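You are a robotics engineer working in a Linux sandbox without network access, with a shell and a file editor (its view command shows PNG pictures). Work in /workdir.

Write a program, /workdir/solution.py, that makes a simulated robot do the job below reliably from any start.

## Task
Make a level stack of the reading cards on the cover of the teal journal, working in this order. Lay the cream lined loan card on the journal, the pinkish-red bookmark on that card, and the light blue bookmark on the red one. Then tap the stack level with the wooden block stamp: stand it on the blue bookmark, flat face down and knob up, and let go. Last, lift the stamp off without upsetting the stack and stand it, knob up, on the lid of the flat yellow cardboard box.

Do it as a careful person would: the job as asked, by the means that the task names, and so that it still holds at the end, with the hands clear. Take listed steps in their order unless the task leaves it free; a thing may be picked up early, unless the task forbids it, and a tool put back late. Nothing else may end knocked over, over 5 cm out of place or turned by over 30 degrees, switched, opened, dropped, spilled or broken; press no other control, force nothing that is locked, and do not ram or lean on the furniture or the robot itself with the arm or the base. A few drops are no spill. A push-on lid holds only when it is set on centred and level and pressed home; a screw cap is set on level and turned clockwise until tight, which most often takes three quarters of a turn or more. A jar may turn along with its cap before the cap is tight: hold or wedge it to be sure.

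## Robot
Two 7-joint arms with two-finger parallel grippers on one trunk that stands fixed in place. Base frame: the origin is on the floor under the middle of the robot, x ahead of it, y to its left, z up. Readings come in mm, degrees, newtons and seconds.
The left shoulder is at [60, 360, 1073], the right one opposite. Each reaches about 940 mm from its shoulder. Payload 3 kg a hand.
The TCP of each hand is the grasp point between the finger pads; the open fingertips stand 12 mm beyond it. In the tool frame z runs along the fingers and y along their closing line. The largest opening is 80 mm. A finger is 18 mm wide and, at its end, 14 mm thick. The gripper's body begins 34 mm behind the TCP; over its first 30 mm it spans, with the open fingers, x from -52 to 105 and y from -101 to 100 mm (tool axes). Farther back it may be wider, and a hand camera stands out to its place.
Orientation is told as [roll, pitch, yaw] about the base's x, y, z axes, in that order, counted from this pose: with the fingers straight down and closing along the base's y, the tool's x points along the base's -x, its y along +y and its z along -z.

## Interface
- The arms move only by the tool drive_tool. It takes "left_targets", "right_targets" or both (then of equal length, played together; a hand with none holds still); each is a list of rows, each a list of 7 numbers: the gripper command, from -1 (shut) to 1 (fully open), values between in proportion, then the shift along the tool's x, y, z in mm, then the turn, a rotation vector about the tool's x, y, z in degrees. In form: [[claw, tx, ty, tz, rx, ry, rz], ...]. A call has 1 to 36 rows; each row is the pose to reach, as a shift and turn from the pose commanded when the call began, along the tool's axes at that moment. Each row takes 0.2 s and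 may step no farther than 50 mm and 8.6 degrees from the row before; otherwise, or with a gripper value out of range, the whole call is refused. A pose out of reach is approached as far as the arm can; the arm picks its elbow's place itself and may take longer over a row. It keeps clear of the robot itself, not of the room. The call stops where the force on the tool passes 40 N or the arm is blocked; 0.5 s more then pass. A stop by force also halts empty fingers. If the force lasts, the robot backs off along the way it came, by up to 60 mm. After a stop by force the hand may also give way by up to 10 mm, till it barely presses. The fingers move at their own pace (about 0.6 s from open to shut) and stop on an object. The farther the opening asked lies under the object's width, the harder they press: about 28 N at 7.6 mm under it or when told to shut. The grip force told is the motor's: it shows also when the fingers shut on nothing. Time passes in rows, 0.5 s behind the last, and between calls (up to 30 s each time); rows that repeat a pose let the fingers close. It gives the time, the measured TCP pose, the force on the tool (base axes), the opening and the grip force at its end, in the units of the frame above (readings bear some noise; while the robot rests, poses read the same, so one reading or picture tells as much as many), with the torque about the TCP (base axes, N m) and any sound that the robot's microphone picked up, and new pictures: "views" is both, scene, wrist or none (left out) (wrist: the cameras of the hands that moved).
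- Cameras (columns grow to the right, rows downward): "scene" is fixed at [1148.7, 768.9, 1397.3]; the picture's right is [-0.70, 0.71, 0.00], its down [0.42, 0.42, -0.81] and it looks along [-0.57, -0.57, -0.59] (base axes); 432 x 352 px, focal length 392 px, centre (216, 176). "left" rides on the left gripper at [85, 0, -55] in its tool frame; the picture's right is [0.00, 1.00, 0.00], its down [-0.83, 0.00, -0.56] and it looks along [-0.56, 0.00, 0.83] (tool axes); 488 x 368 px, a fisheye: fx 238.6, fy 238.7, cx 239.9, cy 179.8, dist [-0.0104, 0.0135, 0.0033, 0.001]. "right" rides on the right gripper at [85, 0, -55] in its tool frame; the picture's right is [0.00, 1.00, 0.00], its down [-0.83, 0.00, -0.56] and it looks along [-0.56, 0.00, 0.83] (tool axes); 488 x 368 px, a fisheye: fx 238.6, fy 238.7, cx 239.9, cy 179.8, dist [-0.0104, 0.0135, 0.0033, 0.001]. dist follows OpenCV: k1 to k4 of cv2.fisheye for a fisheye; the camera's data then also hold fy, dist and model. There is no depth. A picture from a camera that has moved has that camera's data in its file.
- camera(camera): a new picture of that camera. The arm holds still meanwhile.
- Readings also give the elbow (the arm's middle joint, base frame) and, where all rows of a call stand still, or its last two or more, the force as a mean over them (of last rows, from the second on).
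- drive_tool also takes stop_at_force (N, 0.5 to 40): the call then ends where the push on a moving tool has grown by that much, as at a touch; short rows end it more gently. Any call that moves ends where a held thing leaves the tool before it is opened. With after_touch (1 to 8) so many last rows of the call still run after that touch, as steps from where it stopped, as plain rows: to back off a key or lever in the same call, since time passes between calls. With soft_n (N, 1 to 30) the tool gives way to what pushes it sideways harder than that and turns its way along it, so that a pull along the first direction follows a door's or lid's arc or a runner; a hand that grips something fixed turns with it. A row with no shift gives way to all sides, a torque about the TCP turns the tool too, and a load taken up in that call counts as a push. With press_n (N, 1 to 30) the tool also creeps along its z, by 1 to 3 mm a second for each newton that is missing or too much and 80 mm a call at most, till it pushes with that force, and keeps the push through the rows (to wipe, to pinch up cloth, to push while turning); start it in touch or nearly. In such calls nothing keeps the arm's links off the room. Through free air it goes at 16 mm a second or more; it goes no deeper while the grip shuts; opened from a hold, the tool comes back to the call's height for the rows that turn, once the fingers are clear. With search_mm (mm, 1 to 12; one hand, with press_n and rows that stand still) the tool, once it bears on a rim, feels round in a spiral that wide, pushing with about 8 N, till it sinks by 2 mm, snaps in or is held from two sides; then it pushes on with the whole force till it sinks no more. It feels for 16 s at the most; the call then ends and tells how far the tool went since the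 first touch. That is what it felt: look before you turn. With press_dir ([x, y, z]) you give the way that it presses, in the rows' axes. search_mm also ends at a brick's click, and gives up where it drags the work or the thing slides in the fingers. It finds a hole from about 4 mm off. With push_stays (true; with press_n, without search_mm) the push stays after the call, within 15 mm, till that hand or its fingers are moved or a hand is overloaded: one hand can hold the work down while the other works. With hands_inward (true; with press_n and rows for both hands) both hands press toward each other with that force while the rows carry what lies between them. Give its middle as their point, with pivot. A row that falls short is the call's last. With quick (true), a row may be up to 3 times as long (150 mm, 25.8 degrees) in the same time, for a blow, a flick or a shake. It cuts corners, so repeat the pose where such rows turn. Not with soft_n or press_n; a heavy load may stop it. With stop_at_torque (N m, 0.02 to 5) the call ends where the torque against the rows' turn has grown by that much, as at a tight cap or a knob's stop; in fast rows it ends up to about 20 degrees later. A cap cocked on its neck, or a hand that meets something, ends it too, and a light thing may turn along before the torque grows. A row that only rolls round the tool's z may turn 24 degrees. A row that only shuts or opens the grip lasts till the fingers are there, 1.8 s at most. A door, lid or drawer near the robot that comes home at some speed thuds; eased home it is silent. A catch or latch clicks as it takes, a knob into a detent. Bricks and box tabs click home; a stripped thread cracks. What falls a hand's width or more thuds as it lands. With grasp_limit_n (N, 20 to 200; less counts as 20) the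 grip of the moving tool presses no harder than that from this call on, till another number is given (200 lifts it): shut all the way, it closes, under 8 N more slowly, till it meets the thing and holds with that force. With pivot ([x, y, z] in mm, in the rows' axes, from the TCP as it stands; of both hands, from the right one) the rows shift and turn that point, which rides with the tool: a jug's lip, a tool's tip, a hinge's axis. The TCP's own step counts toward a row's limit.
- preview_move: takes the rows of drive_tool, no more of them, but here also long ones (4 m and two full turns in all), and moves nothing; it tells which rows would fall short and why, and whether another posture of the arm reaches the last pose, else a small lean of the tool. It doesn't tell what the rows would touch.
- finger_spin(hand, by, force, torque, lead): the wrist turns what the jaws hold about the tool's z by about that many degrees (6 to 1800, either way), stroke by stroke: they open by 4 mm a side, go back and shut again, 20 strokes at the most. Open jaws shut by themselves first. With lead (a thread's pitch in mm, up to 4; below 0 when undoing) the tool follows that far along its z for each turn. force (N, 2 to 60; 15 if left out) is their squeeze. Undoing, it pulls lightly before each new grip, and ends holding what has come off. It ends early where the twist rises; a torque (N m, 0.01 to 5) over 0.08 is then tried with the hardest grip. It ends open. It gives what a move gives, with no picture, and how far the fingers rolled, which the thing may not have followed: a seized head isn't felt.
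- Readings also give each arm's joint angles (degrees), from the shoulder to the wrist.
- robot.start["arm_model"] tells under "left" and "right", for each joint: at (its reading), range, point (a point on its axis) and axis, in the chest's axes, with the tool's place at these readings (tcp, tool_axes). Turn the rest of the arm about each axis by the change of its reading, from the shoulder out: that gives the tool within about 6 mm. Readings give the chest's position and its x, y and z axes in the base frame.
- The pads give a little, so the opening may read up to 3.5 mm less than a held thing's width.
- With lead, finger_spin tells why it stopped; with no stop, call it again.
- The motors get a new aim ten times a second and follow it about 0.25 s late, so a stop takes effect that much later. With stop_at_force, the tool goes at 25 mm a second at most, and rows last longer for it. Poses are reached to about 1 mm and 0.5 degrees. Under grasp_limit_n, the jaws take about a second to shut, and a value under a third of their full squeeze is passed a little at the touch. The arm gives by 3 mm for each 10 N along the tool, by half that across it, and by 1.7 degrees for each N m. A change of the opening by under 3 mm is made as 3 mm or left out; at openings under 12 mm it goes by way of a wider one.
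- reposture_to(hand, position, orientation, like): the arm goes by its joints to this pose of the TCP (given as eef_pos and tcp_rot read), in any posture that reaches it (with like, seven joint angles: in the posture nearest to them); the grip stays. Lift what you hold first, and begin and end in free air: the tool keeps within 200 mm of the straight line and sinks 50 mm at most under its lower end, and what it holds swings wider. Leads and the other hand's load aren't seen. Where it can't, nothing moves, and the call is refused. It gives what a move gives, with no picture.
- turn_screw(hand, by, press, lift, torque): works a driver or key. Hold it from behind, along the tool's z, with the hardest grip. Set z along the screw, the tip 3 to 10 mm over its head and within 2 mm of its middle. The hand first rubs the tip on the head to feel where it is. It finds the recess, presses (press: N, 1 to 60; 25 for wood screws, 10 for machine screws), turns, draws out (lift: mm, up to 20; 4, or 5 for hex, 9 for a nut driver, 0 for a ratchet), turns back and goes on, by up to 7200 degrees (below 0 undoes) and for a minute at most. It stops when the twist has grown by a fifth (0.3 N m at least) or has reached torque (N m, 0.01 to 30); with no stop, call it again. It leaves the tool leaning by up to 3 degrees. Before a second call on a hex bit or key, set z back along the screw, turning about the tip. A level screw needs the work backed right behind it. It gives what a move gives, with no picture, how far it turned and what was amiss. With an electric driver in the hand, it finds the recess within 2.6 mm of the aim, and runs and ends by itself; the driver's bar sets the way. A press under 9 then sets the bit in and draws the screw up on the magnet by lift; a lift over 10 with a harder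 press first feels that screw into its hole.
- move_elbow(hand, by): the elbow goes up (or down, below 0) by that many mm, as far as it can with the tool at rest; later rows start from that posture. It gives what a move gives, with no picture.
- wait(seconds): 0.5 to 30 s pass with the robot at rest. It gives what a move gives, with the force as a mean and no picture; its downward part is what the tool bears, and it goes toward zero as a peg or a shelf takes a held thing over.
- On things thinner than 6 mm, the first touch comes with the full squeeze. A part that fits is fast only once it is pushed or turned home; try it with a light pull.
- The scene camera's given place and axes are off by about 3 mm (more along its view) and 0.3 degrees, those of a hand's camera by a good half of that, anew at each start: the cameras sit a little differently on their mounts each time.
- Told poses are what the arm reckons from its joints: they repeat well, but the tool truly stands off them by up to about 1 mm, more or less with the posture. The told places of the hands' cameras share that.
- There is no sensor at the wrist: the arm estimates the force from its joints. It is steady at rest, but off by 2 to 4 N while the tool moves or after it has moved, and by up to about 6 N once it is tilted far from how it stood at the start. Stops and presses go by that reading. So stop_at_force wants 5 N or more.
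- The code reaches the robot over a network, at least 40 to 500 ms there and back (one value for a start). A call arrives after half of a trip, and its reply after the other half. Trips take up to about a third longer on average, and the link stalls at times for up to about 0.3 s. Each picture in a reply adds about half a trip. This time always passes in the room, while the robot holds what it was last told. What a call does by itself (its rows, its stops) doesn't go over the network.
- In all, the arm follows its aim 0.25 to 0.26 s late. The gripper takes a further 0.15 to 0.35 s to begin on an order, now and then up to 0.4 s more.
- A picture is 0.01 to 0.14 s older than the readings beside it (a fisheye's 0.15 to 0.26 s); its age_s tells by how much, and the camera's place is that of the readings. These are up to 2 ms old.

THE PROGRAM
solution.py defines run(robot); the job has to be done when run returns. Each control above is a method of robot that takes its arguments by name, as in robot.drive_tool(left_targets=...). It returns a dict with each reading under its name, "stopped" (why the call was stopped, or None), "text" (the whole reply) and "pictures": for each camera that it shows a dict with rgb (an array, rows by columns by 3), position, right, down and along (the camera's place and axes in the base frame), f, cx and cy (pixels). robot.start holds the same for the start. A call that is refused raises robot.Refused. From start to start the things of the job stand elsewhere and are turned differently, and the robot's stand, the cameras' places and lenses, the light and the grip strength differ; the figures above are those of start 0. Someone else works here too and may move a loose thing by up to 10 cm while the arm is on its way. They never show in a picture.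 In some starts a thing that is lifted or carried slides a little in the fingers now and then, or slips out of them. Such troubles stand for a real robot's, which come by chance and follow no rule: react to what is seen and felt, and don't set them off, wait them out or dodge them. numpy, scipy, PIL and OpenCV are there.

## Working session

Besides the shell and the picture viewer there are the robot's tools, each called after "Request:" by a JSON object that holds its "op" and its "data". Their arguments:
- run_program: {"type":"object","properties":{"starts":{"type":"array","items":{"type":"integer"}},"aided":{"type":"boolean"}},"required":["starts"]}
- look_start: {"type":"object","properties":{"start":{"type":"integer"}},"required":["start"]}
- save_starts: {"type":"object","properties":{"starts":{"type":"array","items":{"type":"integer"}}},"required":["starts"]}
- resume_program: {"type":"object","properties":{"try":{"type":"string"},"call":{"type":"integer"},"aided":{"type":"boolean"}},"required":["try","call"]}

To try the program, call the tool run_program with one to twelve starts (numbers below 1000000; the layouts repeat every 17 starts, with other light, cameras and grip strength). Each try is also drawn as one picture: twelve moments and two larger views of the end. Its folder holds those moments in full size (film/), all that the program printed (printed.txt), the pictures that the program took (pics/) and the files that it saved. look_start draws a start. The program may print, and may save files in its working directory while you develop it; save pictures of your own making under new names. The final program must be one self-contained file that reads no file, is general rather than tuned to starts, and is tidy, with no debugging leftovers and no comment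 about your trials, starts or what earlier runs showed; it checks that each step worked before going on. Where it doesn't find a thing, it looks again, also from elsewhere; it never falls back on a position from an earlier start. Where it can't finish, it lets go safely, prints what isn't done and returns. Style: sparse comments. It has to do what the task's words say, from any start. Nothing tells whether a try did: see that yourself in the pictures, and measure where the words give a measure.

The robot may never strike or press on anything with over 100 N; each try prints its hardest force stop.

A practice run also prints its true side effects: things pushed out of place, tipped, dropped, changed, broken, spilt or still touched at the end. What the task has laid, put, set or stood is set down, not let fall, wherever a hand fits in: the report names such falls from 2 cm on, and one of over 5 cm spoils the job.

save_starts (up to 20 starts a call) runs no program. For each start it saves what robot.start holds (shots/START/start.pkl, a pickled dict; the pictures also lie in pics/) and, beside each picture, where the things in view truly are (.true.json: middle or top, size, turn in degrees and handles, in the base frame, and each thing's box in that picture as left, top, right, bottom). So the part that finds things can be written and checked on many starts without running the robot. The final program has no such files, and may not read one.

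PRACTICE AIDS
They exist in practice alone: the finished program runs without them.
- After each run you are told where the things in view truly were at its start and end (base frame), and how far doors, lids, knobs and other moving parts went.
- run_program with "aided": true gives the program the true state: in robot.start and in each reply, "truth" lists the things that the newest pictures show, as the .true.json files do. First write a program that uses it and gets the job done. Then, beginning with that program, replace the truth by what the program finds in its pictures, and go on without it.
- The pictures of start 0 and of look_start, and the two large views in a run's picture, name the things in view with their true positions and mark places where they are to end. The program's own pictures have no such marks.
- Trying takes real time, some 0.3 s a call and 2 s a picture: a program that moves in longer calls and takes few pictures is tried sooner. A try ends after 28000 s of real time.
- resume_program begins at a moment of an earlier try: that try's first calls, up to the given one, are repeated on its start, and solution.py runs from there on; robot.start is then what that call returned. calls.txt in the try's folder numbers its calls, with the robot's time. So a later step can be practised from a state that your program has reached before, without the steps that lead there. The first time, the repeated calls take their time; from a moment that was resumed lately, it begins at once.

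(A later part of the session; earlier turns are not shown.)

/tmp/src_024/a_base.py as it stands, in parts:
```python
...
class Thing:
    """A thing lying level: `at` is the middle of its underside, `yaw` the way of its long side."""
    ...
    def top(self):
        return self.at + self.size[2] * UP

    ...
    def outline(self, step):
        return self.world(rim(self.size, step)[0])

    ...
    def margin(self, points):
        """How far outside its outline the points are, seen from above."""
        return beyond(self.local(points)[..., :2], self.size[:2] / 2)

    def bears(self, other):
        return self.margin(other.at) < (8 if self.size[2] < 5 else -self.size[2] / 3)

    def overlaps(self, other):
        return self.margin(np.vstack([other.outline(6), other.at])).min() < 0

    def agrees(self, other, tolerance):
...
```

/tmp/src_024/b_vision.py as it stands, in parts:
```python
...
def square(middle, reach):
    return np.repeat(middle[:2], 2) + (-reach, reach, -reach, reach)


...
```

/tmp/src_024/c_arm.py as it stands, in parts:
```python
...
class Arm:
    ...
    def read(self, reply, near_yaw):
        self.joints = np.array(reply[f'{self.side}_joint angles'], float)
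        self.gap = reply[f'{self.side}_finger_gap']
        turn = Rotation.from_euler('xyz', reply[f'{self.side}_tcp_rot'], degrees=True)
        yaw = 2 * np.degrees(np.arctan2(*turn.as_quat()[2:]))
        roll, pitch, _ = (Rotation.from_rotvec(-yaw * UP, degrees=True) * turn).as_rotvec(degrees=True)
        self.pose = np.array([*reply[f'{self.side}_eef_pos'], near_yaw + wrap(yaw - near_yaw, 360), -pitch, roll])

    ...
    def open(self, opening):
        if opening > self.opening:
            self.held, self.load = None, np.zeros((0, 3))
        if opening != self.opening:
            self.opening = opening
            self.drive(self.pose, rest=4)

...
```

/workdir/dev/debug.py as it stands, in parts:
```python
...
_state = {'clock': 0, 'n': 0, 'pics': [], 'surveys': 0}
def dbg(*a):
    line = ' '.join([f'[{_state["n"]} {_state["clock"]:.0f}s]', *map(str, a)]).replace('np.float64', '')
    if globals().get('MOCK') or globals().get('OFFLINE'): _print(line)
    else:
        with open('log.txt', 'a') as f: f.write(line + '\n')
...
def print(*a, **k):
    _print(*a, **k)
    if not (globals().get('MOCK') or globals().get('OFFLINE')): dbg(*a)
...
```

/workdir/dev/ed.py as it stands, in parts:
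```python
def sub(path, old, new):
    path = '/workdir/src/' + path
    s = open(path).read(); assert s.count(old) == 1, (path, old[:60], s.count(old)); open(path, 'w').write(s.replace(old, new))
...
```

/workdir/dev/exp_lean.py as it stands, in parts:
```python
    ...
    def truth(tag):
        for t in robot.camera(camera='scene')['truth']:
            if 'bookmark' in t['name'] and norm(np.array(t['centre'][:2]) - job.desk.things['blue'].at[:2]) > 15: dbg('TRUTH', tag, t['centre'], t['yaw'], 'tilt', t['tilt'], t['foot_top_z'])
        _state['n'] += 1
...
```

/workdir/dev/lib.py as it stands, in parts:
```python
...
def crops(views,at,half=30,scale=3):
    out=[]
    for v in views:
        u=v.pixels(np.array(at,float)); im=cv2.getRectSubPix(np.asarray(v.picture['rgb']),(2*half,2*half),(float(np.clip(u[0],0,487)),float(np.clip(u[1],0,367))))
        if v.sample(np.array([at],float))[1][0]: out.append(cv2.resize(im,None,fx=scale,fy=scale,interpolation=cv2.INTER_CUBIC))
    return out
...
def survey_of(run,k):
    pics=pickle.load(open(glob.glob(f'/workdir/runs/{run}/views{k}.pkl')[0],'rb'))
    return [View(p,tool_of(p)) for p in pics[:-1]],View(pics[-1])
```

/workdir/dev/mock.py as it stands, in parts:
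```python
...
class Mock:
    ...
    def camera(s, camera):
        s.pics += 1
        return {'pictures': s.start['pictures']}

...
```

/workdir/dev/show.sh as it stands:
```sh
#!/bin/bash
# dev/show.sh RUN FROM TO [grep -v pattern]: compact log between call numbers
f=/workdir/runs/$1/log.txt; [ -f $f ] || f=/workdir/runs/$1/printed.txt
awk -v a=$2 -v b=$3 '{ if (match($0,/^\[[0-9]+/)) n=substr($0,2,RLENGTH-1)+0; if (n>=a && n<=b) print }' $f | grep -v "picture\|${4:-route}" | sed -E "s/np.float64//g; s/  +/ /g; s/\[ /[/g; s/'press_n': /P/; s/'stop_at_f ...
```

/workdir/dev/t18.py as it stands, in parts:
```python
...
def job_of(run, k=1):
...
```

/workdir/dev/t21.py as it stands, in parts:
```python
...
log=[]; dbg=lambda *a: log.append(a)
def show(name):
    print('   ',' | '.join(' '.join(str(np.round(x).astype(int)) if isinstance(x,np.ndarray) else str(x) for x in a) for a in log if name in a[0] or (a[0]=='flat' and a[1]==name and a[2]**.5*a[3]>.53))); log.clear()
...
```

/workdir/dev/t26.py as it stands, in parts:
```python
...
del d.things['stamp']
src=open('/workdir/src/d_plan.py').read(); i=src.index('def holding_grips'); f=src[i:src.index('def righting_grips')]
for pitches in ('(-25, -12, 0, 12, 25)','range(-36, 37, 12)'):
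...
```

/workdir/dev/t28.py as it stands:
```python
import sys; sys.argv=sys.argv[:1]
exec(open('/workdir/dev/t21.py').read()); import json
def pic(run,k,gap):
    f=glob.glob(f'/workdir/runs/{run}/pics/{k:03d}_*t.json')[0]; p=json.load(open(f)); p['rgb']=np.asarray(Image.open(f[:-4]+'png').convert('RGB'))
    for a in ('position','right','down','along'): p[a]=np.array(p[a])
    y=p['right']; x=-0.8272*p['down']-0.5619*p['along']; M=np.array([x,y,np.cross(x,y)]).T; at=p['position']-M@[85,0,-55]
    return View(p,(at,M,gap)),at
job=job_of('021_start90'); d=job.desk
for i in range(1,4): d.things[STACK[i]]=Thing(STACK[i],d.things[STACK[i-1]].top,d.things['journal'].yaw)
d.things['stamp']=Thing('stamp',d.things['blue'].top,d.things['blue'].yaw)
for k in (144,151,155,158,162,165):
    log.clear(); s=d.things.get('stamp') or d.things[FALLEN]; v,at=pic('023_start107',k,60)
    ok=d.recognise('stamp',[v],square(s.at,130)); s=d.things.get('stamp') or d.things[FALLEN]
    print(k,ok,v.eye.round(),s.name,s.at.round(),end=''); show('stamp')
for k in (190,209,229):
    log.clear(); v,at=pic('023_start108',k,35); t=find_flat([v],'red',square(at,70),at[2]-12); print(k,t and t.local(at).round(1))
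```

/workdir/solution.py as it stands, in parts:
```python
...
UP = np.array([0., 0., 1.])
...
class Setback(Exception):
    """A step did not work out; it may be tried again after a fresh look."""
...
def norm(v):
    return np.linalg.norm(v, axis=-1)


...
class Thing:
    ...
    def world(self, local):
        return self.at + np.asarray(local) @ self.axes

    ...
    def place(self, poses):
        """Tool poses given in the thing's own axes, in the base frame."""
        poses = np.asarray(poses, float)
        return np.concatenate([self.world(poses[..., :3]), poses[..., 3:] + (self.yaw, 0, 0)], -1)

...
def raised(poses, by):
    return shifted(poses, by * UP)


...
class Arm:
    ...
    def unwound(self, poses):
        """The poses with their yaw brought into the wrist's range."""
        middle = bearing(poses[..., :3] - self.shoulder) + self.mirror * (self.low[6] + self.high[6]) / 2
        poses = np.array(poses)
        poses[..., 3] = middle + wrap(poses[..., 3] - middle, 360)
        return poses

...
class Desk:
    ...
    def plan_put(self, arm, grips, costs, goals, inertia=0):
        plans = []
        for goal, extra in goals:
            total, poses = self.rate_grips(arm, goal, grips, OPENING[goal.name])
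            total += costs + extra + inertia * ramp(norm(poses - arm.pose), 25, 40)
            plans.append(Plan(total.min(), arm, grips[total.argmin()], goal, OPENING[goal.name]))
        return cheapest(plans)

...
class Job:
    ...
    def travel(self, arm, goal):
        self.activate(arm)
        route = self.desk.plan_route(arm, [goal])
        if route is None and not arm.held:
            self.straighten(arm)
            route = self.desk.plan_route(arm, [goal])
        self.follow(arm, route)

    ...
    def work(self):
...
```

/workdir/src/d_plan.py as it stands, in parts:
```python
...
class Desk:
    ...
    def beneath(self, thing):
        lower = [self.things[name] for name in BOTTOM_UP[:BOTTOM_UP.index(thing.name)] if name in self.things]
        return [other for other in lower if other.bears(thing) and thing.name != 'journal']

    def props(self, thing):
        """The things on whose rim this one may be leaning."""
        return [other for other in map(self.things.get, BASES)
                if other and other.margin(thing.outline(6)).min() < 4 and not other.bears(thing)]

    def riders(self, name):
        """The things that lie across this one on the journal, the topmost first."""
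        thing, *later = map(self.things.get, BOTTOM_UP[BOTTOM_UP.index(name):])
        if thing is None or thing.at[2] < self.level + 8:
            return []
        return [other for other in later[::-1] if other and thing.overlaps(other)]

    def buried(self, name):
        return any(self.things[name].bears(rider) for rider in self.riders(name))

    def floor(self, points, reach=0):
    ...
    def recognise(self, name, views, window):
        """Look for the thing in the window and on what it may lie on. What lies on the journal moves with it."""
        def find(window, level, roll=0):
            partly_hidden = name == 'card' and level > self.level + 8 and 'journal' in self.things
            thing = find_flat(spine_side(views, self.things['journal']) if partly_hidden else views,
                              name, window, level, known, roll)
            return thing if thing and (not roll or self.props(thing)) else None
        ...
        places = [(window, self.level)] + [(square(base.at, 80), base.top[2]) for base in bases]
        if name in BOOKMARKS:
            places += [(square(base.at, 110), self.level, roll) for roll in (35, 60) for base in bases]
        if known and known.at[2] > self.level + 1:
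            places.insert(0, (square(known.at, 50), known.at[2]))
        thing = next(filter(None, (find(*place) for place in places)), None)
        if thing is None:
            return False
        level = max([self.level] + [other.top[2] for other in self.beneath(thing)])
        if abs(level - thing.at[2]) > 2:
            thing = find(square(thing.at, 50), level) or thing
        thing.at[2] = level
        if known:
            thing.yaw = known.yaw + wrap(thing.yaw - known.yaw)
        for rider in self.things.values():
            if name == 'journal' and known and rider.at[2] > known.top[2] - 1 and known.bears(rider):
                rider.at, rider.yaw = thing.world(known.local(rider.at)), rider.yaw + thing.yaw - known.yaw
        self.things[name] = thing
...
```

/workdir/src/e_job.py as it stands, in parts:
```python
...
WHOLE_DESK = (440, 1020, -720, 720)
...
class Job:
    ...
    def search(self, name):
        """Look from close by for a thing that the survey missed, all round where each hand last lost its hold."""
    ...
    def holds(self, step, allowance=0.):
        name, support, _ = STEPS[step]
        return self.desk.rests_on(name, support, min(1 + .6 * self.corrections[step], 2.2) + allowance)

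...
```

View /workdir/dev/o.png

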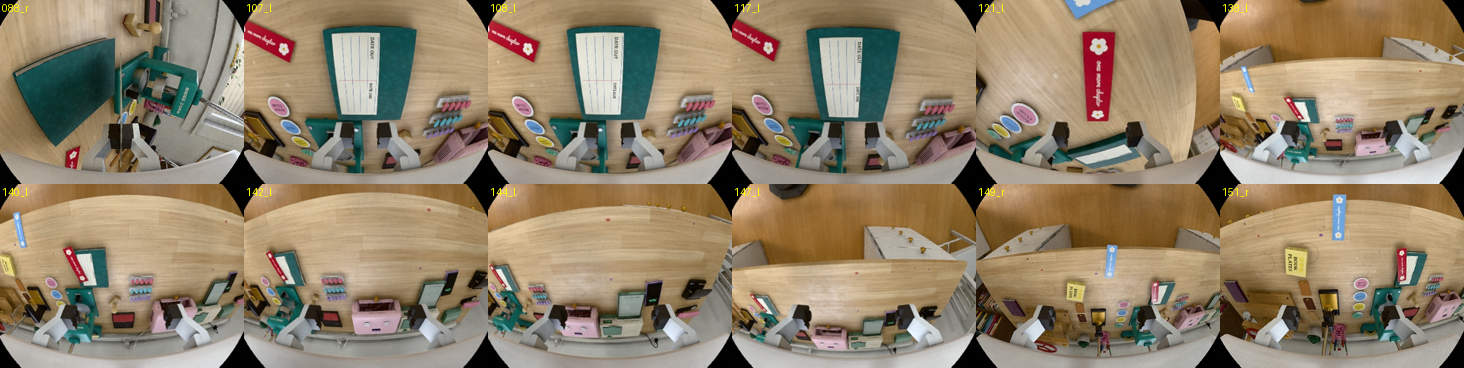

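```bash
cd /workdir && cat > dev/t29.py <<'E'
import sys; sys.argv=sys.argv[:1]
exec(open('/workdir/dev/t28.py').read().split("job=job_of")[0])
run='024_start108'; ks=[int(f.split('/')[-1][:3]) for f in sorted(glob.glob(f'/workdir/runs/{run}/pics/*t.png'))]; ks=[k for k in ks if k>=138]
job=job_of('021_start91'); d=job.desk; job.done=1
d.things['card']=Thing('card',d.things['journal'].top,d.things['journal'].yaw)
for n in ('journal','card'): d.recognise(n,[pic(run,117,20)[0]],square(d.things[n].at,130))
def tell(): print(*[(n,d.things[n].at.round().astype(int).tolist(),round(d.things[n].yaw)) for n in ('journal','card','red')],'holds',job.holds(0,.8),'riders',[r.name for r in d.riders('card')],'props',len(d.props(d.things['red'])))
tell()
for i in (0,1):
    V=[pic(run,k,80)[0] for k in ks[10*i:10*i+10]]; log.clear()
    print([d.buried(n) or d.recognise(n,V,WHOLE_DESK) for n in ('journal','red','card')]); tell()
    if not i: show('red'); show('card'); Image.fromarray(np.hstack(crops([V[1],V[6],V[7]],[780,60,775],60,3))).save('/workdir/dev/o.png')
E
OMP_NUM_THREADS=1 python3 dev/t29.py
```

```text
('journal', [783, 87, 760], 2) ('card', [783, 86, 778], 2) ('red', [705, -89, 760], 60) holds True riders [] props 0
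[True, True, True]
('journal', [787, 85, 760], 1) ('card', [777, 101, 778], 16) ('red', [779, 29, 760], 16) holds False riders [] props 1
    flat red 0.85 0.93 [777  28 760] 17.1  | flat red 0.84 0.89 [778  31 760] 17.1  | flat red 0.77 0.86 [1024  362  760] 4.0  | flat red 0.87 1.0 [772  19 760] 16.2  | flat red 0.86 0.97 [777  11 760] 15.5  | flat red 0.87 0.89 [789  12 760] 13.7  | flat red 0.77 1.0 [776  48 760] 20.5  | flat red 0.81 0.91 [771  44 760] 17.1  | flat red 0.75 0.85 [770  58 760] 20.8  | flat red 0.67 0.85 [838 322 760] 97.6  | flat red 0.72 0.64 [786  64 760] 16.9  | flat red 0.63 0.72 [853 337 760] 95.3 
    
[True, True, True]
('journal', [788, 83, 760], 0) ('card', [777, 101, 778], 15) ('red', [780, 28, 760], 16) holds False riders [] props 1
```

View /workdir/dev/o.png

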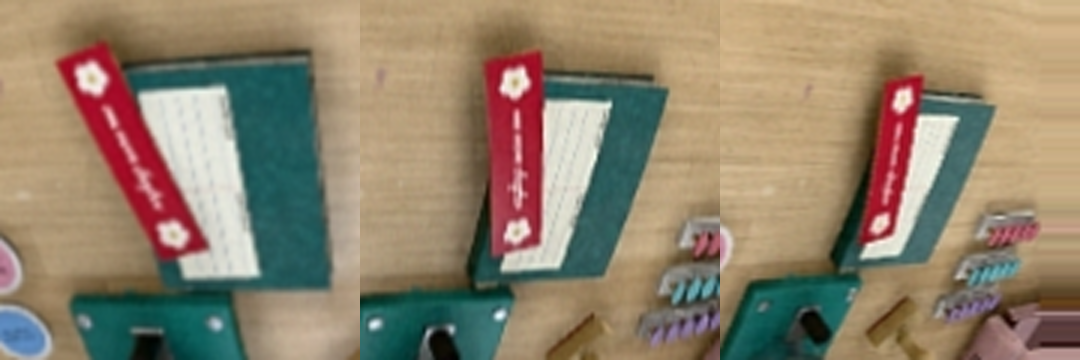

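```bash
cd /workdir && python3 - <<'E'
import sys; sys.path.insert(0,'dev')
from ed import *
sub('a_base.py',"""    def overlaps(self, other):
        return self.margin(np.vstack([other.outline(6), other.at])).min() < 0
""","""    def overlaps(self, other, reach=0):
        return self.margin(np.vstack([other.outline(6), other.at])).min() < reach
""")
sub('d_plan.py','''        """The things that lie across this one on the journal, the topmost first."""''','''        """The things that lie across or close beside this one on the journal, the topmost first."""''')
sub('d_plan.py',"if other and thing.overlaps(other)]","if other and thing.overlaps(other, 20 * (other.at[2] > self.level + 8))]")
sub('d_plan.py',"""        return any(self.things[name].bears(rider) for rider in self.riders(name))
""",'''        """Whether too little of the thing shows to tell where it is."""
        return any(name == 'card' or self.things[name].bears(rider) for rider in self.riders(name))
''')
sub('d_plan.py',"""        level = max([self.level] + [other.top[2] for other in self.beneath(thing)])
""","""        for base in bases:
            if base.overlaps(thing) and not base.bears(thing):
                on_top = find(square(thing.at, 50), base.top[2])
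                thing = on_top if on_top and base.bears(on_top) else thing
        level = max([self.level] + [other.top[2] for other in self.beneath(thing)])
""")
E
cat > dev/t30.py <<'E'
"""Leaning bookmarks of the lean experiment must not be taken to lie on top."""
import sys; sys.argv=sys.argv[:1]
exec(open('/workdir/dev/t21.py').read()); import re
for f in sorted(glob.glob('/workdir/runs/020_*/log.txt')):
    run=f.split('/')[-2]; job=job_of(run); d=job.desk; out=[]; k=0; truth=None
    for l in open(f):
        if m:=re.search(r'TRUTH dropped \[(.*?)\] \S+ tilt (\S+)',l): truth=(np.array(m[1].split(','),float),float(m[2]))
        if 'flat box' in l and l.split()[0]!=globals().get('last'):
            last=l.split()[0]; k+=1
            if truth:
                V=survey_of(run,k)[0]; ok=[d.recognise(n,V,WHOLE_DESK) for n in ('journal','red')]
                out.append(f"z{truth[0][2]:.0f}/t{truth[1]:.0f}->{d.things['red'].at[2]:.0f}{'' if all(ok) else '?'}"); truth=None
    print(run,*out)
E
export OMP_NUM_THREADS=1; python3 dev/t29.py | grep journal | cut -c1-200; python3 dev/t30.py
```

```text
('journal', [783, 87, 760], 2) ('card', [783, 86, 778], 2) ('red', [705, -89, 760], 60) holds True riders [] props 0
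('journal', [787, 85, 760], 1) ('card', [786, 83, 778], 2) ('red', [764, 37, 778], 17) holds True riders ['red'] props 0
('journal', [788, 83, 760], 0) ('card', [788, 81, 778], 0) ('red', [764, 38, 778], 17) holds True riders ['red'] props 0Traceback (most recent call last):
  File "/workdir/dev/t30.py", line 11, in <module>
    V=survey_of(run,k)[0]; ok=[d.recognise(n,V,WHOLE_DESK) for n in ('journal','red')]
      ~~~~~~~~~^^^^^^^
  File "<string>", line 25, in survey_of
IndexError: list index out of range
```

```bash
cd /workdir && python3 - <<'E'
import sys; sys.path.insert(0,'dev')
from ed import *
sub('d_plan.py',"""        return [other for other in later[::-1] if other and thing.overlaps(other, 20 * (other.at[2] > self.level + 8))]
""","""        return [other for other in later[::-1]
                if other and thing.overlaps(other, 20 if self.beneath(other) or self.props(other) else 0)]
""")
E
sed -i 's/k=0; truth=None/k=-1; truth=None/' dev/t30.py; export OMP_NUM_THREADS=1; python3 dev/t29.py | grep journal | tail -1 | cut -c1-200; python3 dev/t30.py; dev/build.sh && dev/all.sh -s 12 | sed -E 's/ pics.*\|.*\] *(Setback|Not done|$)/ \1/' | cut -c1-160 | tr '\n' ';'
```

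```text
('journal', [788, 83, 760], 0) ('card', [788, 81, 778], 0) ('red', [764, 38, 778], 17) holds True riders ['red'] props 0
020_start0 z761/t0->760 z771/t31->760 z761/t0->760 z770/t30->760
020_start10 z761/t0->760 z771/t32->760 z777/t20->760 z770/t29->760
020_start13 z761/t0->760 z761/t0->760 z770/t30->760
020_start3 z771/t33->760? z771/t33->760
020_start8 z761/t0->760 z771/t31->760 z761/t0->760 z772/t35->760
1745 solution.py
0 calls 239 ;1 calls 242 ;2 calls 208 ;3 calls 244 ;4 calls 299 ;5 calls 150 ;6 calls 194 ;7 calls 387 ;8 calls 429 ;9 calls 326 ;10 calls 619 ;11 calls 495 ;12 calls 265 ;13 calls 294 ;14 calls 217 ;15 calls 411 Setback: reposture Setback: the right arm has no way to go Setback: the right arm has no way to go;16 calls 282 ;
```

```bash
cd /workdir && cp -r src /tmp/src_025 && cat > dev/exp_over.py <<'E'

def run(robot):
    job = Job(robot)
    rng = np.random.default_rng(int(np.asarray(robot.start['pictures']['left']['rgb']).sum()) % 100000)
    left = {'red': 2, 'blue': 2}
    put = job.put
    def truth(tag):
        for t in robot.camera(camera='scene')['truth']:
            if 'bookmark' in t['name'] or 'card' in t['name']: dbg('TRUTH', tag, t['name'][-4:], t['centre'], t['yaw'], 'tilt', t['tilt'])
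        _state['n'] += 1
    def dropping(arm, goals, *base):
        name, desk = arm.held, job.desk
        if not left.get(name) or base != ('journal',): return put(arm, goals, *base)
        left[name] -= 1; j = desk.things['journal']
        for _ in range(100):
            goal = Thing(name, j.world(rng.uniform(-1, 1, 3) * (72, 56, 0)) + 22 * UP, j.yaw + rng.choice((0, 180)) + rng.normal(0, 30))
            if (p := desk.plan_put(arm, arm.grip[None], 0, [(goal, 0)])) and p.cost < 8 and norm((goal.at - j.at)[:2]) > 25: break
        else: return put(arm, goals, *base)
        job.travel(arm, raised(arm.unwound(goal.place(arm.grip)), 18))
        arm.open(50); arm.slips.append(arm.pose[:2]); truth('dropped')
        raise Setback('EXPERIMENT ' + name)
    job.put = dropping
    global STEPS
    STEPS = STEPS[:3]
    job.work(); truth('end')
E
cat src/*.py dev/debug.py dev/exp_over.py > solution.py
```

```text
(no output)
```

Request:
{"op": "run_program", "data": {"starts": [0,2,6,7,9,11,13,16], "aided": true}}

```text
start 0: the program ran to its end; ended at 639 s after 286 calls; force stops 0; side effects: none; picture: runs/025_start0/film.png
truly, at the start (base frame, mm): loan card middle [584.0, 507.0, 760.0], turned 117.0 degrees; hand-bound journal middle [674.0, 190.0, 769.0], turned -137.0 degrees; wooden bookmark middle [663.0, -33.0, 761.0], turned 132.0 degrees; wooden bookmark middle [623.0, -285.0, 761.0], turned -65.0 degrees; rubber stamp middle [871.0, 451.0, 796.0], turned 42.0 degrees; book plate box middle [787.0, -142.0, 771.0], turned 3.0 degrees; tag embosser lever middle [941.0, -147.0, 979.0], turned to -0.0 degrees (shut 0.0, open 70.0); press-on nail set middle [817.0, 343.0, 771.0], turned -84.0 degrees
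truly, at the end (base frame, mm): loan card middle [673.0, 193.0, 778.0], turned 132.0 degrees; hand-bound journal middle [674.0, 190.0, 769.0], turned -137.0 degrees; wooden bookmark middle [672.0, 191.0, 780.0], turned 132.0 degrees; wooden bookmark middle [670.0, 194.0, 783.0], turned -49.0 degrees; rubber stamp middle [871.0, 451.0, 796.0], turned 42.0 degrees; book plate box middle [787.0, -142.0, 771.0], turned 3.0 degrees
truly, parts that move: tag embosser lever turns from 0 (shut) to 70 (open) degrees: -0 at the start, -0 to -0 on the way, -0 at the end; badge press lever turns from 0 (shut) to 70 (open) degrees: -0 at the start, -0 to -0 on the way, -0 at the end; badge press ram slides from -1 (shut) to 34 (open) mm: -0 at the start, -0 to -0 on the way, -0 at the end; badge press die slide slides from 0 (shut) to 65 (open) mm: 0 at the start, 0 to 0 on the way, 0 at the end; nail lamp 60 second button slides from 0 (shut) to 3 (open) mm: -0 at the start, -0 to -0 on the way, -0 at the end; nail lamp 30 second button slides from 0 (shut) to 3 (open) mm: -0 at the start, -0 to -0 on the way, -0 at the end; nail lamp tray slides from 0 (shut) to 120 (open) mm: 0 at the start, 0 to 0 on the way, 0 at the end; tag embosser ram slides from -1 (shut) to 30 (open) mm: -0 at the start, -0 to -0 on the way, -0 at the end
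Setback: EXPERIMENT red
Setback: EXPERIMENT red
Setback: EXPERIMENT blue
Setback: EXPERIMENT blue

start 2: the program ran to its end; ended at 548 s after 291 calls; force stops 0; side effects: none; picture: runs/025_start2/film.png
truly, at the start (base frame, mm): loan card middle [608.0, 291.0, 760.0], turned -142.0 degrees; hand-bound journal middle [583.0, 38.0, 769.0], turned -168.0 degrees; wooden bookmark middle [730.0, -98.0, 761.0], turned 81.0 degrees; wooden bookmark middle [614.0, -247.0, 761.0], turned -125.0 degrees; rubber stamp middle [781.0, 82.0, 796.0], turned -140.0 degrees; book plate box middle [708.0, -484.0, 771.0], turned 22.0 degrees; tag embosser lever middle [913.0, -207.0, 979.0], turned to -0.0 degrees (shut 0.0, open 70.0); badge press lever middle [928.0, 45.0, 1064.0], turned to -0.0 degrees (shut 0.0, open 70.0)
truly, at the end (base frame, mm): loan card middle [582.0, 38.0, 778.0], turned -78.0 degrees; hand-bound journal middle [583.0, 38.0, 769.0], turned -168.0 degrees; wooden bookmark middle [583.0, 31.0, 780.0], turned -80.0 degrees; wooden bookmark middle [581.0, 38.0, 783.0], turned -76.0 degrees; rubber stamp middle [781.0, 82.0, 796.0], turned -140.0 degrees; book plate box middle [708.0, -484.0, 771.0], turned 22.0 degrees
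truly, parts that move: tag embosser lever turns from 0 (shut) to 70 (open) degrees: -0 at the start, -0 to -0 on the way, -0 at the end; badge press lever turns from 0 (shut) to 70 (open) degrees: -0 at the start, -0 to -0 on the way, -0 at the end; badge press ram slides from -1 (shut) to 34 (open) mm: -0 at the start, -0 to -0 on the way, -0 at the end; badge press die slide slides from 0 (shut) to 65 (open) mm: 0 at the start, 0 to 0 on the way, 0 at the end; nail lamp 60 second button slides from 0 (shut) to 3 (open) mm: -0 at the start, -0 to -0 on the way, -0 at the end; nail lamp 30 second button slides from 0 (shut) to 3 (open) mm: -0 at the start, -0 to -0 on the way, -0 at the end; nail lamp tray slides from 0 (shut) to 120 (open) mm: 0 at the start, 0 to 0 on the way, 0 at the end; photo printer ribbon lid turns from 0 (shut) to 100 (open) degrees: -0 at the start, -0 to -0 on the way, -0 at the end
Setback: EXPERIMENT red
Setback: EXPERIMENT red
Setback: EXPERIMENT blue
Setback: EXPERIMENT blue

start 6: the program ran to its end; ended at 560 s after 284 calls; force stops 0; side effects: none; picture: runs/025_start6/film.png
truly, at the start (base frame, mm): loan card middle [672.0, 365.0, 760.0], turned -28.0 degrees; hand-bound journal middle [784.0, 87.0, 769.0], turned 92.0 degrees; wooden bookmark middle [706.0, -89.0, 761.0], turned 60.0 degrees; wooden bookmark middle [613.0, -189.0, 761.0], turned 178.0 degrees; rubber stamp middle [939.0, 163.0, 796.0], turned 145.0 degrees; book plate box middle [753.0, -336.0, 771.0], turned -12.0 degrees; press-on nail set middle [828.0, 264.0, 771.0], turned -88.0 degrees; press-on nail set middle [873.0, 266.0, 771.0], turned -84.0 degrees; press-on nail set middle [918.0, 268.0, 771.0], turned -80.0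 degrees; nail lamp 60 second button middle [993.0, 395.0, 852.0], slid to -0.0 (shut 0.0, open 3.0); badge press lever middle [945.0, 19.0, 1064.0], turned to -0.0 degrees (shut 0.0, open 70.0); tag embosser lever middle [921.0, -232.0, 979.0], turned to -0.0 degrees (shut 0.0, open 70.0); badge middle [851.0, -105.0, 763.0], turned -88.0 degrees; nail lamp 30 second button middle [991.0, 475.0, 852.0], slid to -0.0 (shut 0.0, open 3.0); leather tag middle [879.0, -329.0, 762.0], turned -88.0 degrees
truly, at the end (base frame, mm): loan card middle [785.0, 88.0, 778.0], turned 1.0 degrees; hand-bound journal middle [784.0, 87.0, 769.0], turned 92.0 degrees; wooden bookmark middle [781.0, 90.0, 780.0], turned 1.0 degrees; wooden bookmark middle [783.0, 88.0, 783.0], turned 0.0 degrees; rubber stamp middle [939.0, 163.0, 796.0], turned 145.0 degrees; book plate box middle [753.0, -336.0, 771.0], turned -12.0 degrees
truly, parts that move: nail lamp 60 second button slides from 0 (shut) to 3 (open) mm: -0 at the start, -0 to -0 on the way, -0 at the end; badge press lever turns from 0 (shut) to 70 (open) degrees: -0 at the start, -0 to -0 on the way, -0 at the end; tag embosser lever turns from 0 (shut) to 70 (open) degrees: -0 at the start, -0 to -0 on the way, -0 at the end; nail lamp 30 second button slides from 0 (shut) to 3 (open) mm: -0 at the start, -0 to -0 on the way, -0 at the end; badge press ram slides from -1 (shut) to 34 (open) mm: -0 at the start, -0 to -0 on the way, -0 at the end; badge press die slide slides from 0 (shut) to 65 (open) mm: 0 at the start, 0 to 0 on the way, 0 at the end; nail lamp tray slides from 0 (shut) to 120 (open) mm: 0 at the start, 0 to 0 on the way, 0 at the end; tag embosser ram slides from -1 (shut) to 30 (open) mm: -0 at the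 start, -0 to -0 on the way, -0 at the end
Setback: the red slipped from the fingers
Setback: EXPERIMENT red
Setback: EXPERIMENT blue
Setback: EXPERIMENT blue

start 7: the program ran to its end; ended at 930 s after 451 calls; force stops 0; side effects: none; picture: runs/025_start7/film.png
truly, at the start (base frame, mm): loan card middle [602.0, 357.0, 760.0], turned -145.0 degrees; hand-bound journal middle [632.0, 194.0, 769.0], turned -8.0 degrees; wooden bookmark middle [698.0, 17.0, 761.0], turned 90.0 degrees; wooden bookmark middle [719.0, -131.0, 761.0], turned -55.0 degrees; rubber stamp middle [803.0, 90.0, 796.0], turned 45.0 degrees; book plate box middle [714.0, -349.0, 771.0], turned 46.0 degrees; tag embosser lever middle [905.0, -181.0, 979.0], turned to -0.0 degrees (shut 0.0, open 70.0); leather tag middle [862.0, -276.0, 762.0], turned -89.0 degrees; tag embosser ram middle [921.0, -180.0, 824.0], slid to -0.0 (shut -1.0, open 30.0); badge middle [840.0, -51.0, 763.0], turned -89.0 degrees; press-on nail set middle [826.0, 319.0, 771.0], turned -89.0 degrees; leather tag middle [957.0, -275.0, 762.0], turned -84.0 degrees; badge press lever middle [937.0, 70.0, 1064.0], turned to -0.0 degrees (shut 0.0, open 70.0); book press hand wheel middle [994.0, -490.0, 952.0], turned to 0.0 degrees (shut 0.0, open 1080.0); badge middle [907.0, -51.0, 763.0], turned -80.0 degrees; press-on nail set middle [871.0, 319.0, 771.0], turned -85.0 degrees
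truly, at the end (base frame, mm): loan card middle [632.0, 193.0, 778.0], turned 81.0 degrees; hand-bound journal middle [632.0, 194.0, 769.0], turned -8.0 degrees; wooden bookmark middle [634.0, 190.0, 780.0], turned 80.0 degrees; wooden bookmark middle [636.0, 189.0, 783.0], turned -100.0 degrees; rubber stamp middle [803.0, 90.0, 796.0], turned 45.0 degrees; book plate box middle [714.0, -349.0, 771.0], turned 46.0 degrees
truly, parts that move: tag embosser lever turns from 0 (shut) to 70 (open) degrees: -0 at the start, -0 to -0 on the way, -0 at the end; tag embosser ram slides from -1 (shut) to 30 (open) mm: -0 at the start, -0 to -0 on the way, -0 at the end; badge press lever turns from 0 (shut) to 70 (open) degrees: -0 at the start, -0 to -0 on the way, -0 at the end; book press hand wheel turns from 0 (shut) to 1080 (open) degrees: 0 at the start, 0 to 0 on the way, 0 at the end; book press platen slides from -1 (shut) to 40 (open) mm: 0 at the start, 0 to 0 on the way, 0 at the end; badge press ram slides from -1 (shut) to 34 (open) mm: -0 at the start, -0 to -0 on the way, -0 at the end; badge press die slide slides from 0 (shut) to 65 (open) mm: 0 at the start, 0 to 0 on the way, 0 at the end; nail lamp 60 second button slides from 0 (shut) to 3 (open) mm: -0 at the start, -0 to -0 on the way, -0 at the end
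Setback: the red slipped from the fingers
Setback: EXPERIMENT red
Setback: EXPERIMENT blue
Setback: not found: red
Setback: not found: red
Setback: not found: red
Setback: EXPERIMENT blue

start 9: the program ran to its end; ended at 1574 s after 764 calls; force stops 0; side effects: none; picture: runs/025_start9/film.png
truly, at the start (base frame, mm): loan card middle [711.0, 399.0, 760.0], turned 50.0 degrees; hand-bound journal middle [691.0, -30.0, 769.0], turned 154.0 degrees; wooden bookmark middle [579.0, -28.0, 761.0], turned 84.0 degrees; wooden bookmark middle [622.0, -214.0, 761.0], turned -148.0 degrees; rubber stamp middle [738.0, 307.0, 796.0], turned 178.0 degrees; book plate box middle [626.0, -469.0, 771.0], turned 14.0 degrees; tag embosser lever middle [894.0, -282.0, 979.0], turned to -0.0 degrees (shut 0.0, open 70.0); badge middle [835.0, -150.0, 763.0], turned -92.0 degrees; leather tag middle [846.0, -375.0, 762.0], turned -92.0 degrees; press-on nail set middle [838.0, 220.0, 771.0], turned -92.0 degrees; tag embosser ram middle [910.0, -283.0, 824.0], slid to -0.0 (shut -1.0, open 30.0)
truly, at the end (base frame, mm): loan card middle [703.0, 138.0, 760.0], turned -114.0 degrees; hand-bound journal middle [692.0, -30.0, 769.0], turned 154.0 degrees; wooden bookmark middle [684.0, 154.0, 762.0], turned -113.0 degrees; wooden bookmark middle [587.0, 10.0, 761.0], turned 68.0 degrees; rubber stamp middle [738.0, 307.0, 796.0], turned 178.0 degrees; book plate box middle [626.0, -469.0, 771.0], turned 14.0 degrees
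truly, parts that move: tag embosser lever turns from 0 (shut) to 70 (open) degrees: -0 at the start, -0 to -0 on the way, -0 at the end; tag embosser ram slides from -1 (shut) to 30 (open) mm: -0 at the start, -0 to -0 on the way, -0 at the end; badge press lever turns from 0 (shut) to 70 (open) degrees: -0 at the start, -0 to -0 on the way, -0 at the end; badge press ram slides from -1 (shut) to 34 (open) mm: -0 at the start, -0 to -0 on the way, -0 at the end; badge press die slide slides from 0 (shut) to 65 (open) mm: 0 at the start, 0 to 0 on the way, 0 at the end; nail lamp 60 second button slides from 0 (shut) to 3 (open) mm: -0 at the start, -0 to -0 on the way, -0 at the end; nail lamp 30 second button slides from 0 (shut) to 3 (open) mm: -0 at the start, -0 to -0 on the way, -0 at the end; nail lamp tray slides from 0 (shut) to 120 (open) mm: 0 at the start, 0 to 0 on the way, 0 at the end
Setback: EXPERIMENT red
Setback: EXPERIMENT red
Setback: EXPERIMENT blue
Setback: the fingers missed the blue
Setback: not found: journal
Setback: not found: card
Setback: not found: card
Setback: not found: card
Setback: not found: card
Setback: not found: card
Setback: not found: card
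Setback: not found: card
Setback: not found: card
Setback: not found: card
Setback: not found: card
Setback: not found: card
Setback: not found: card
Setback: not found: card
Not done: lay the red bookmark on the card
Not done: lay the blue bookmark on the red one

start 11: the program ran to its end; ended at 665 s after 317 calls; force stops 1, the hardest at 40 N; side effects: none; picture: runs/025_start11/film.png
truly, at the start (base frame, mm): loan card middle [566.0, 507.0, 760.0], turned 104.0 degrees; hand-bound journal middle [645.0, 249.0, 769.0], turned 106.0 degrees; wooden bookmark middle [598.0, 36.0, 761.0], turned -29.0 degrees; wooden bookmark middle [578.0, -76.0, 761.0], turned 35.0 degrees; rubber stamp middle [761.0, 135.0, 796.0], turned -124.0 degrees; book plate box middle [708.0, -252.0, 771.0], turned 53.0 degrees; tag embosser lever middle [878.0, -138.0, 979.0], turned to -0.0 degrees (shut 0.0, open 70.0); leather tag middle [839.0, -236.0, 762.0], turned -87.0 degrees; tag embosser ram middle [893.0, -137.0, 824.0], slid to -0.0 (shut -1.0, open 30.0); press-on nail set middle [776.0, 357.0, 771.0], turned -87.0 degrees; badge press lever middle [898.0, 113.0, 1064.0], turned to -0.0 degrees (shut 0.0, open 70.0); badge middle [806.0, -12.0, 763.0], turned -87.0 degrees; press-on nail set middle [821.0, 359.0, 771.0], turned -83.0 degrees; press-on nail set middle [866.0, 362.0, 771.0], turned -79.0 degrees; leather tag middle [933.0, -230.0, 762.0], turned -82.0 degrees; badge middle [874.0, -8.0, 763.0], turned -78.0 degrees
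truly, at the end (base frame, mm): loan card middle [646.0, 247.0, 778.0], turned 14.0 degrees; hand-bound journal middle [645.0, 248.0, 769.0], turned 106.0 degrees; wooden bookmark middle [648.0, 248.0, 780.0], turned 14.0 degrees; wooden bookmark middle [646.0, 248.0, 783.0], turned 15.0 degrees; rubber stamp middle [761.0, 135.0, 796.0], turned -124.0 degrees; book plate box middle [708.0, -252.0, 771.0], turned 53.0 degrees
truly, parts that move: tag embosser lever turns from 0 (shut) to 70 (open) degrees: -0 at the start, -0 to -0 on the way, -0 at the end; tag embosser ram slides from -1 (shut) to 30 (open) mm: -0 at the start, -0 to -0 on the way, -0 at the end; badge press lever turns from 0 (shut) to 70 (open) degrees: -0 at the start, -0 to -0 on the way, -0 at the end; book press hand wheel turns from 0 (shut) to 1080 (open) degrees: 0 at the start, 0 to 0 on the way, 0 at the end; book press platen slides from -1 (shut) to 40 (open) mm: 0 at the start, 0 to 0 on the way, 0 at the end; badge press ram slides from -1 (shut) to 34 (open) mm: -0 at the start, -0 to -0 on the way, -0 at the end; badge press die slide slides from 0 (shut) to 65 (open) mm: 0 at the start, 0 to 0 on the way, 0 at the end; nail lamp 60 second button slides from 0 (shut) to 3 (open) mm: -0 at the start, -0 to -0 on the way, -0 at the end
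Setback: EXPERIMENT red
Setback: EXPERIMENT red
Setback: EXPERIMENT blue
Setback: EXPERIMENT blue

start 13: the program ran to its end; ended at 1826 s after 808 calls; force stops 0; side effects: none; picture: runs/025_start13/film.png
truly, at the start (base frame, mm): loan card middle [530.0, 473.0, 760.0], turned 144.0 degrees; hand-bound journal middle [615.0, 194.0, 769.0], turned -172.0 degrees; wooden bookmark middle [594.0, -6.0, 761.0], turned 93.0 degrees; wooden bookmark middle [750.0, -124.0, 761.0], turned -172.0 degrees; rubber stamp middle [678.0, 68.0, 796.0], turned -174.0 degrees; book plate box middle [612.0, -250.0, 771.0], turned 172.0 degrees; tag embosser lever middle [891.0, -133.0, 979.0], turned to -0.0 degrees (shut 0.0, open 70.0); press-on nail set middle [760.0, 355.0, 771.0], turned -83.0 degrees; tag embosser ram middle [907.0, -131.0, 824.0], slid to -0.0 (shut -1.0, open 30.0); leather tag middle [858.0, -232.0, 762.0], turned -83.0 degrees; badge middle [812.0, -11.0, 763.0], turned -83.0 degrees; press-on nail set middle [805.0, 361.0, 771.0], turned -79.0 degrees; badge press lever middle [896.0, 119.0, 1064.0], turned to -0.0 degrees (shut 0.0, open 70.0); press-on nail set middle [849.0, 366.0, 771.0], turned -75.0 degrees; badge middle [880.0, -3.0, 763.0], turned -74.0 degrees; leather tag middle [952.0, -221.0, 762.0], turned -78.0 degrees
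truly, at the end (base frame, mm): loan card middle [616.0, 195.0, 778.0], turned 98.0 degrees; hand-bound journal middle [615.0, 194.0, 769.0], turned -172.0 degrees; wooden bookmark middle [612.0, 190.0, 780.0], turned 94.0 degrees; wooden bookmark middle [572.0, 223.0, 781.0], turned -101.0 degrees; rubber stamp middle [678.0, 68.0, 796.0], turned -174.0 degrees; book plate box middle [612.0, -250.0, 771.0], turned 172.0 degrees
truly, parts that move: tag embosser lever turns from 0 (shut) to 70 (open) degrees: -0 at the start, -0 to -0 on the way, -0 at the end; tag embosser ram slides from -1 (shut) to 30 (open) mm: -0 at the start, -0 to -0 on the way, -0 at the end; badge press lever turns from 0 (shut) to 70 (open) degrees: -0 at the start, -0 to -0 on the way, -0 at the end; badge press ram slides from -1 (shut) to 34 (open) mm: -0 at the start, -0 to -0 on the way, -0 at the end; badge press die slide slides from 0 (shut) to 65 (open) mm: 0 at the start, 0 to 0 on the way, 0 at the end; nail lamp 60 second button slides from 0 (shut) to 3 (open) mm: -0 at the start, -0 to -0 on the way, -0 at the end; nail lamp 30 second button slides from 0 (shut) to 3 (open) mm: -0 at the start, -0 to -0 on the way, -0 at the end; book press hand wheel turns from 0 (shut) to 1080 (open) degrees: 0 at the start, 0 to 0 on the way, 0 at the end
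Setback: EXPERIMENT red
Setback: EXPERIMENT red
Setback: the blue slipped from the fingers
Setback: EXPERIMENT blue
Setback: the fingers missed the blue
Setback: not found: card
Setback: not found: card
Setback: not found: card
Setback: not found: card
Setback: not found: card
Setback: not found: card
Setback: not found: card
Setback: not found: card
Setback: not found: card
Setback: not found: card
Setback: not found: card
Setback: not found: card
Setback: not found: card
Not done: lay the blue bookmark on the red one

start 16: the program ran to its end; ended at 614 s after 317 calls; force stops 2, the hardest at 71 N; side effects: none; picture: runs/025_start16/film.png
truly, at the start (base frame, mm): loan card middle [708.0, 402.0, 760.0], turned -157.0 degrees; hand-bound journal middle [653.0, 242.0, 769.0], turned 127.0 degrees; wooden bookmark middle [630.0, -84.0, 761.0], turned 155.0 degrees; wooden bookmark middle [580.0, -180.0, 761.0], turned -173.0 degrees; rubber stamp middle [835.0, -91.0, 796.0], turned 75.0 degrees; book plate box middle [640.0, -300.0, 771.0], turned -108.0 degrees; press-on nail set middle [847.0, 193.0, 771.0], turned -96.0 degrees; press-on nail set middle [892.0, 189.0, 771.0], turned -92.0 degrees; tag embosser lever middle [870.0, -312.0, 979.0], turned to -0.0 degrees (shut 0.0, open 70.0); press-on nail set middle [937.0, 184.0, 771.0], turned -88.0 degrees; badge middle [819.0, -176.0, 763.0], turned -96.0 degrees
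truly, at the end (base frame, mm): loan card middle [648.0, 238.0, 778.0], turned -146.0 degrees; hand-bound journal middle [653.0, 242.0, 769.0], turned 127.0 degrees; wooden bookmark middle [649.0, 238.0, 780.0], turned 33.0 degrees; wooden bookmark middle [649.0, 240.0, 783.0], turned 36.0 degrees; rubber stamp middle [835.0, -91.0, 796.0], turned 75.0 degrees; book plate box middle [640.0, -300.0, 771.0], turned -108.0 degrees
truly, parts that move: tag embosser lever turns from 0 (shut) to 70 (open) degrees: -0 at the start, -0 to -0 on the way, -0 at the end; badge press lever turns from 0 (shut) to 70 (open) degrees: -0 at the start, -0 to -0 on the way, -0 at the end; badge press ram slides from -1 (shut) to 34 (open) mm: -0 at the start, -0 to -0 on the way, -0 at the end; badge press die slide slides from 0 (shut) to 65 (open) mm: 0 at the start, 0 to 0 on the way, 0 at the end; nail lamp 60 second button slides from 0 (shut) to 3 (open) mm: -0 at the start, -0 to -0 on the way, -0 at the end; nail lamp 30 second button slides from 0 (shut) to 3 (open) mm: -0 at the start, -0 to -0 on the way, -0 at the end; nail lamp tray slides from 0 (shut) to 120 (open) mm: 0 at the start, 0 to 0 on the way, 0 at the end; tag embosser ram slides from -1 (shut) to 30 (open) mm: -0 at the start, -0 to -0 on the way, -0 at the end
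Setback: EXPERIMENT red
Setback: EXPERIMENT red
Setback: not found: stamp
Setback: EXPERIMENT blue
Setback: EXPERIMENT blue
```

```bash
cd /workdir; ls; ls runs | tail -20; wc -l src/*.py; cat dev/brief.sh; dev/brief.sh 025_start9 0 500 TRUTH | cut -c1-260 | head -150
```

```text
dev
log.txt
pics
runs
shots
solution.py
src
start0
022_start95
022_start96
022_start97
022_start98
022_start99
023_start107
023_start108
023_start109
023_start110
023_start111
024_start107
024_start108
025_start0
025_start11
025_start13
025_start16
025_start2
025_start6
025_start7
025_start9
  168 src/a_base.py
  394 src/b_vision.py
  219 src/c_arm.py
  454 src/d_plan.py
  481 src/e_job.py
 1716 total
#!/bin/bash
# dev/brief.sh RUN FROM TO PATTERN
/workdir/dev/show.sh $1 $2 $3 | grep "EXPERIMENT\|Setback\|DONE\|\] plan\|$4" | sed -E "s/TRUTH seen \{'name': '(wooden |rubber |loan )?//; s/'centre': //; s/'//g; s/foot_top_z: //" | cut -c1-120
[26] plan card left 1.1 [0 0 13 270 0 0] 80 [641 402 760] -30
[38] plan card left 1.6 [25 0 13 270 0 0] 20 [578 416 760] -16
[68] DONE 1
[68] plan red left 3.9 [40 0 12 180 0 0] 52 [687 -24 779] -116
[72] plan red left 3.4 [40 0 12 180 0 0] 52 [687 -24 779] 64
[80] TRUTH dropped card [689, -25, 778] -116 tilt 0
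[80] TRUTH dropped mark [679, 52, 780] -177 tilt 4
[80] TRUTH dropped mark [622, -214, 761] -148 tilt 0
[81] Setback: EXPERIMENT red
[107] plan red left 26.3 [0 0 15 270 0 0] 80 [665 220 779] 4
[109] plan red left 20.8 [0 0 15 270 0 0] 80 [665 220 779] 4
[123] plan red left 12.4 [0 -23 12 270 0 0] 80 [674 196 760] 2
[138] plan red left 3.1 [0 0 12 0 0 0] 52 [689 -15 779] -115
[141] plan red left 3 [0 0 12 0 0 0] 52 [689 -15 779] 65
[149] TRUTH dropped card [688, -17, 778] -115 tilt 0
[149] TRUTH dropped mark [652, -19, 780] -109 tilt 0
[149] TRUTH dropped mark [622, -214, 761] -148 tilt 0
[150] Setback: EXPERIMENT red
[177] plan red left 9.4 [0 0 12 180 0 0] 52 [688 -17 779] 64
[196] DONE 2
[196] plan blue left 8.6 [-3 0 14 180 -15 0] 52 [689 -17 782] 64
[198] plan blue left 8 [-40 0 12 180 0 0] 52 [689 -17 782] 64
[209] TRUTH dropped card [688, -18, 778] -116 tilt 0
[209] TRUTH dropped mark [688, -18, 780] -116 tilt 0
[209] TRUTH dropped mark [656, -26, 782] 57 tilt 7
[210] Setback: EXPERIMENT blue
[237] plan blue left 27.7 [-43 0 14 180 -15 0] 52 [687 -20 782] 66
[241] plan blue left 1.4 [0 0 12 180 0 0] 52 [687 -20 782] 66
[248] Setback: the fingers missed the blue
[275] plan blue right 9 [0 0 15 90 0 0] 20 [589 12 779] 60
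[279] plan blue right 4.8 [0 0 15 90 0 0] 80 [589 12 779] 60
[295] Setback: not found: journal
[320] plan red right 34.4 [-106 4 12 270 0 0] 20 [702 159 760] 66
[343] Setback: not found: card
[378] Setback: not found: card
[411] Setback: not found: card
[444] Setback: not found: card
[477] Setback: not found: card
```

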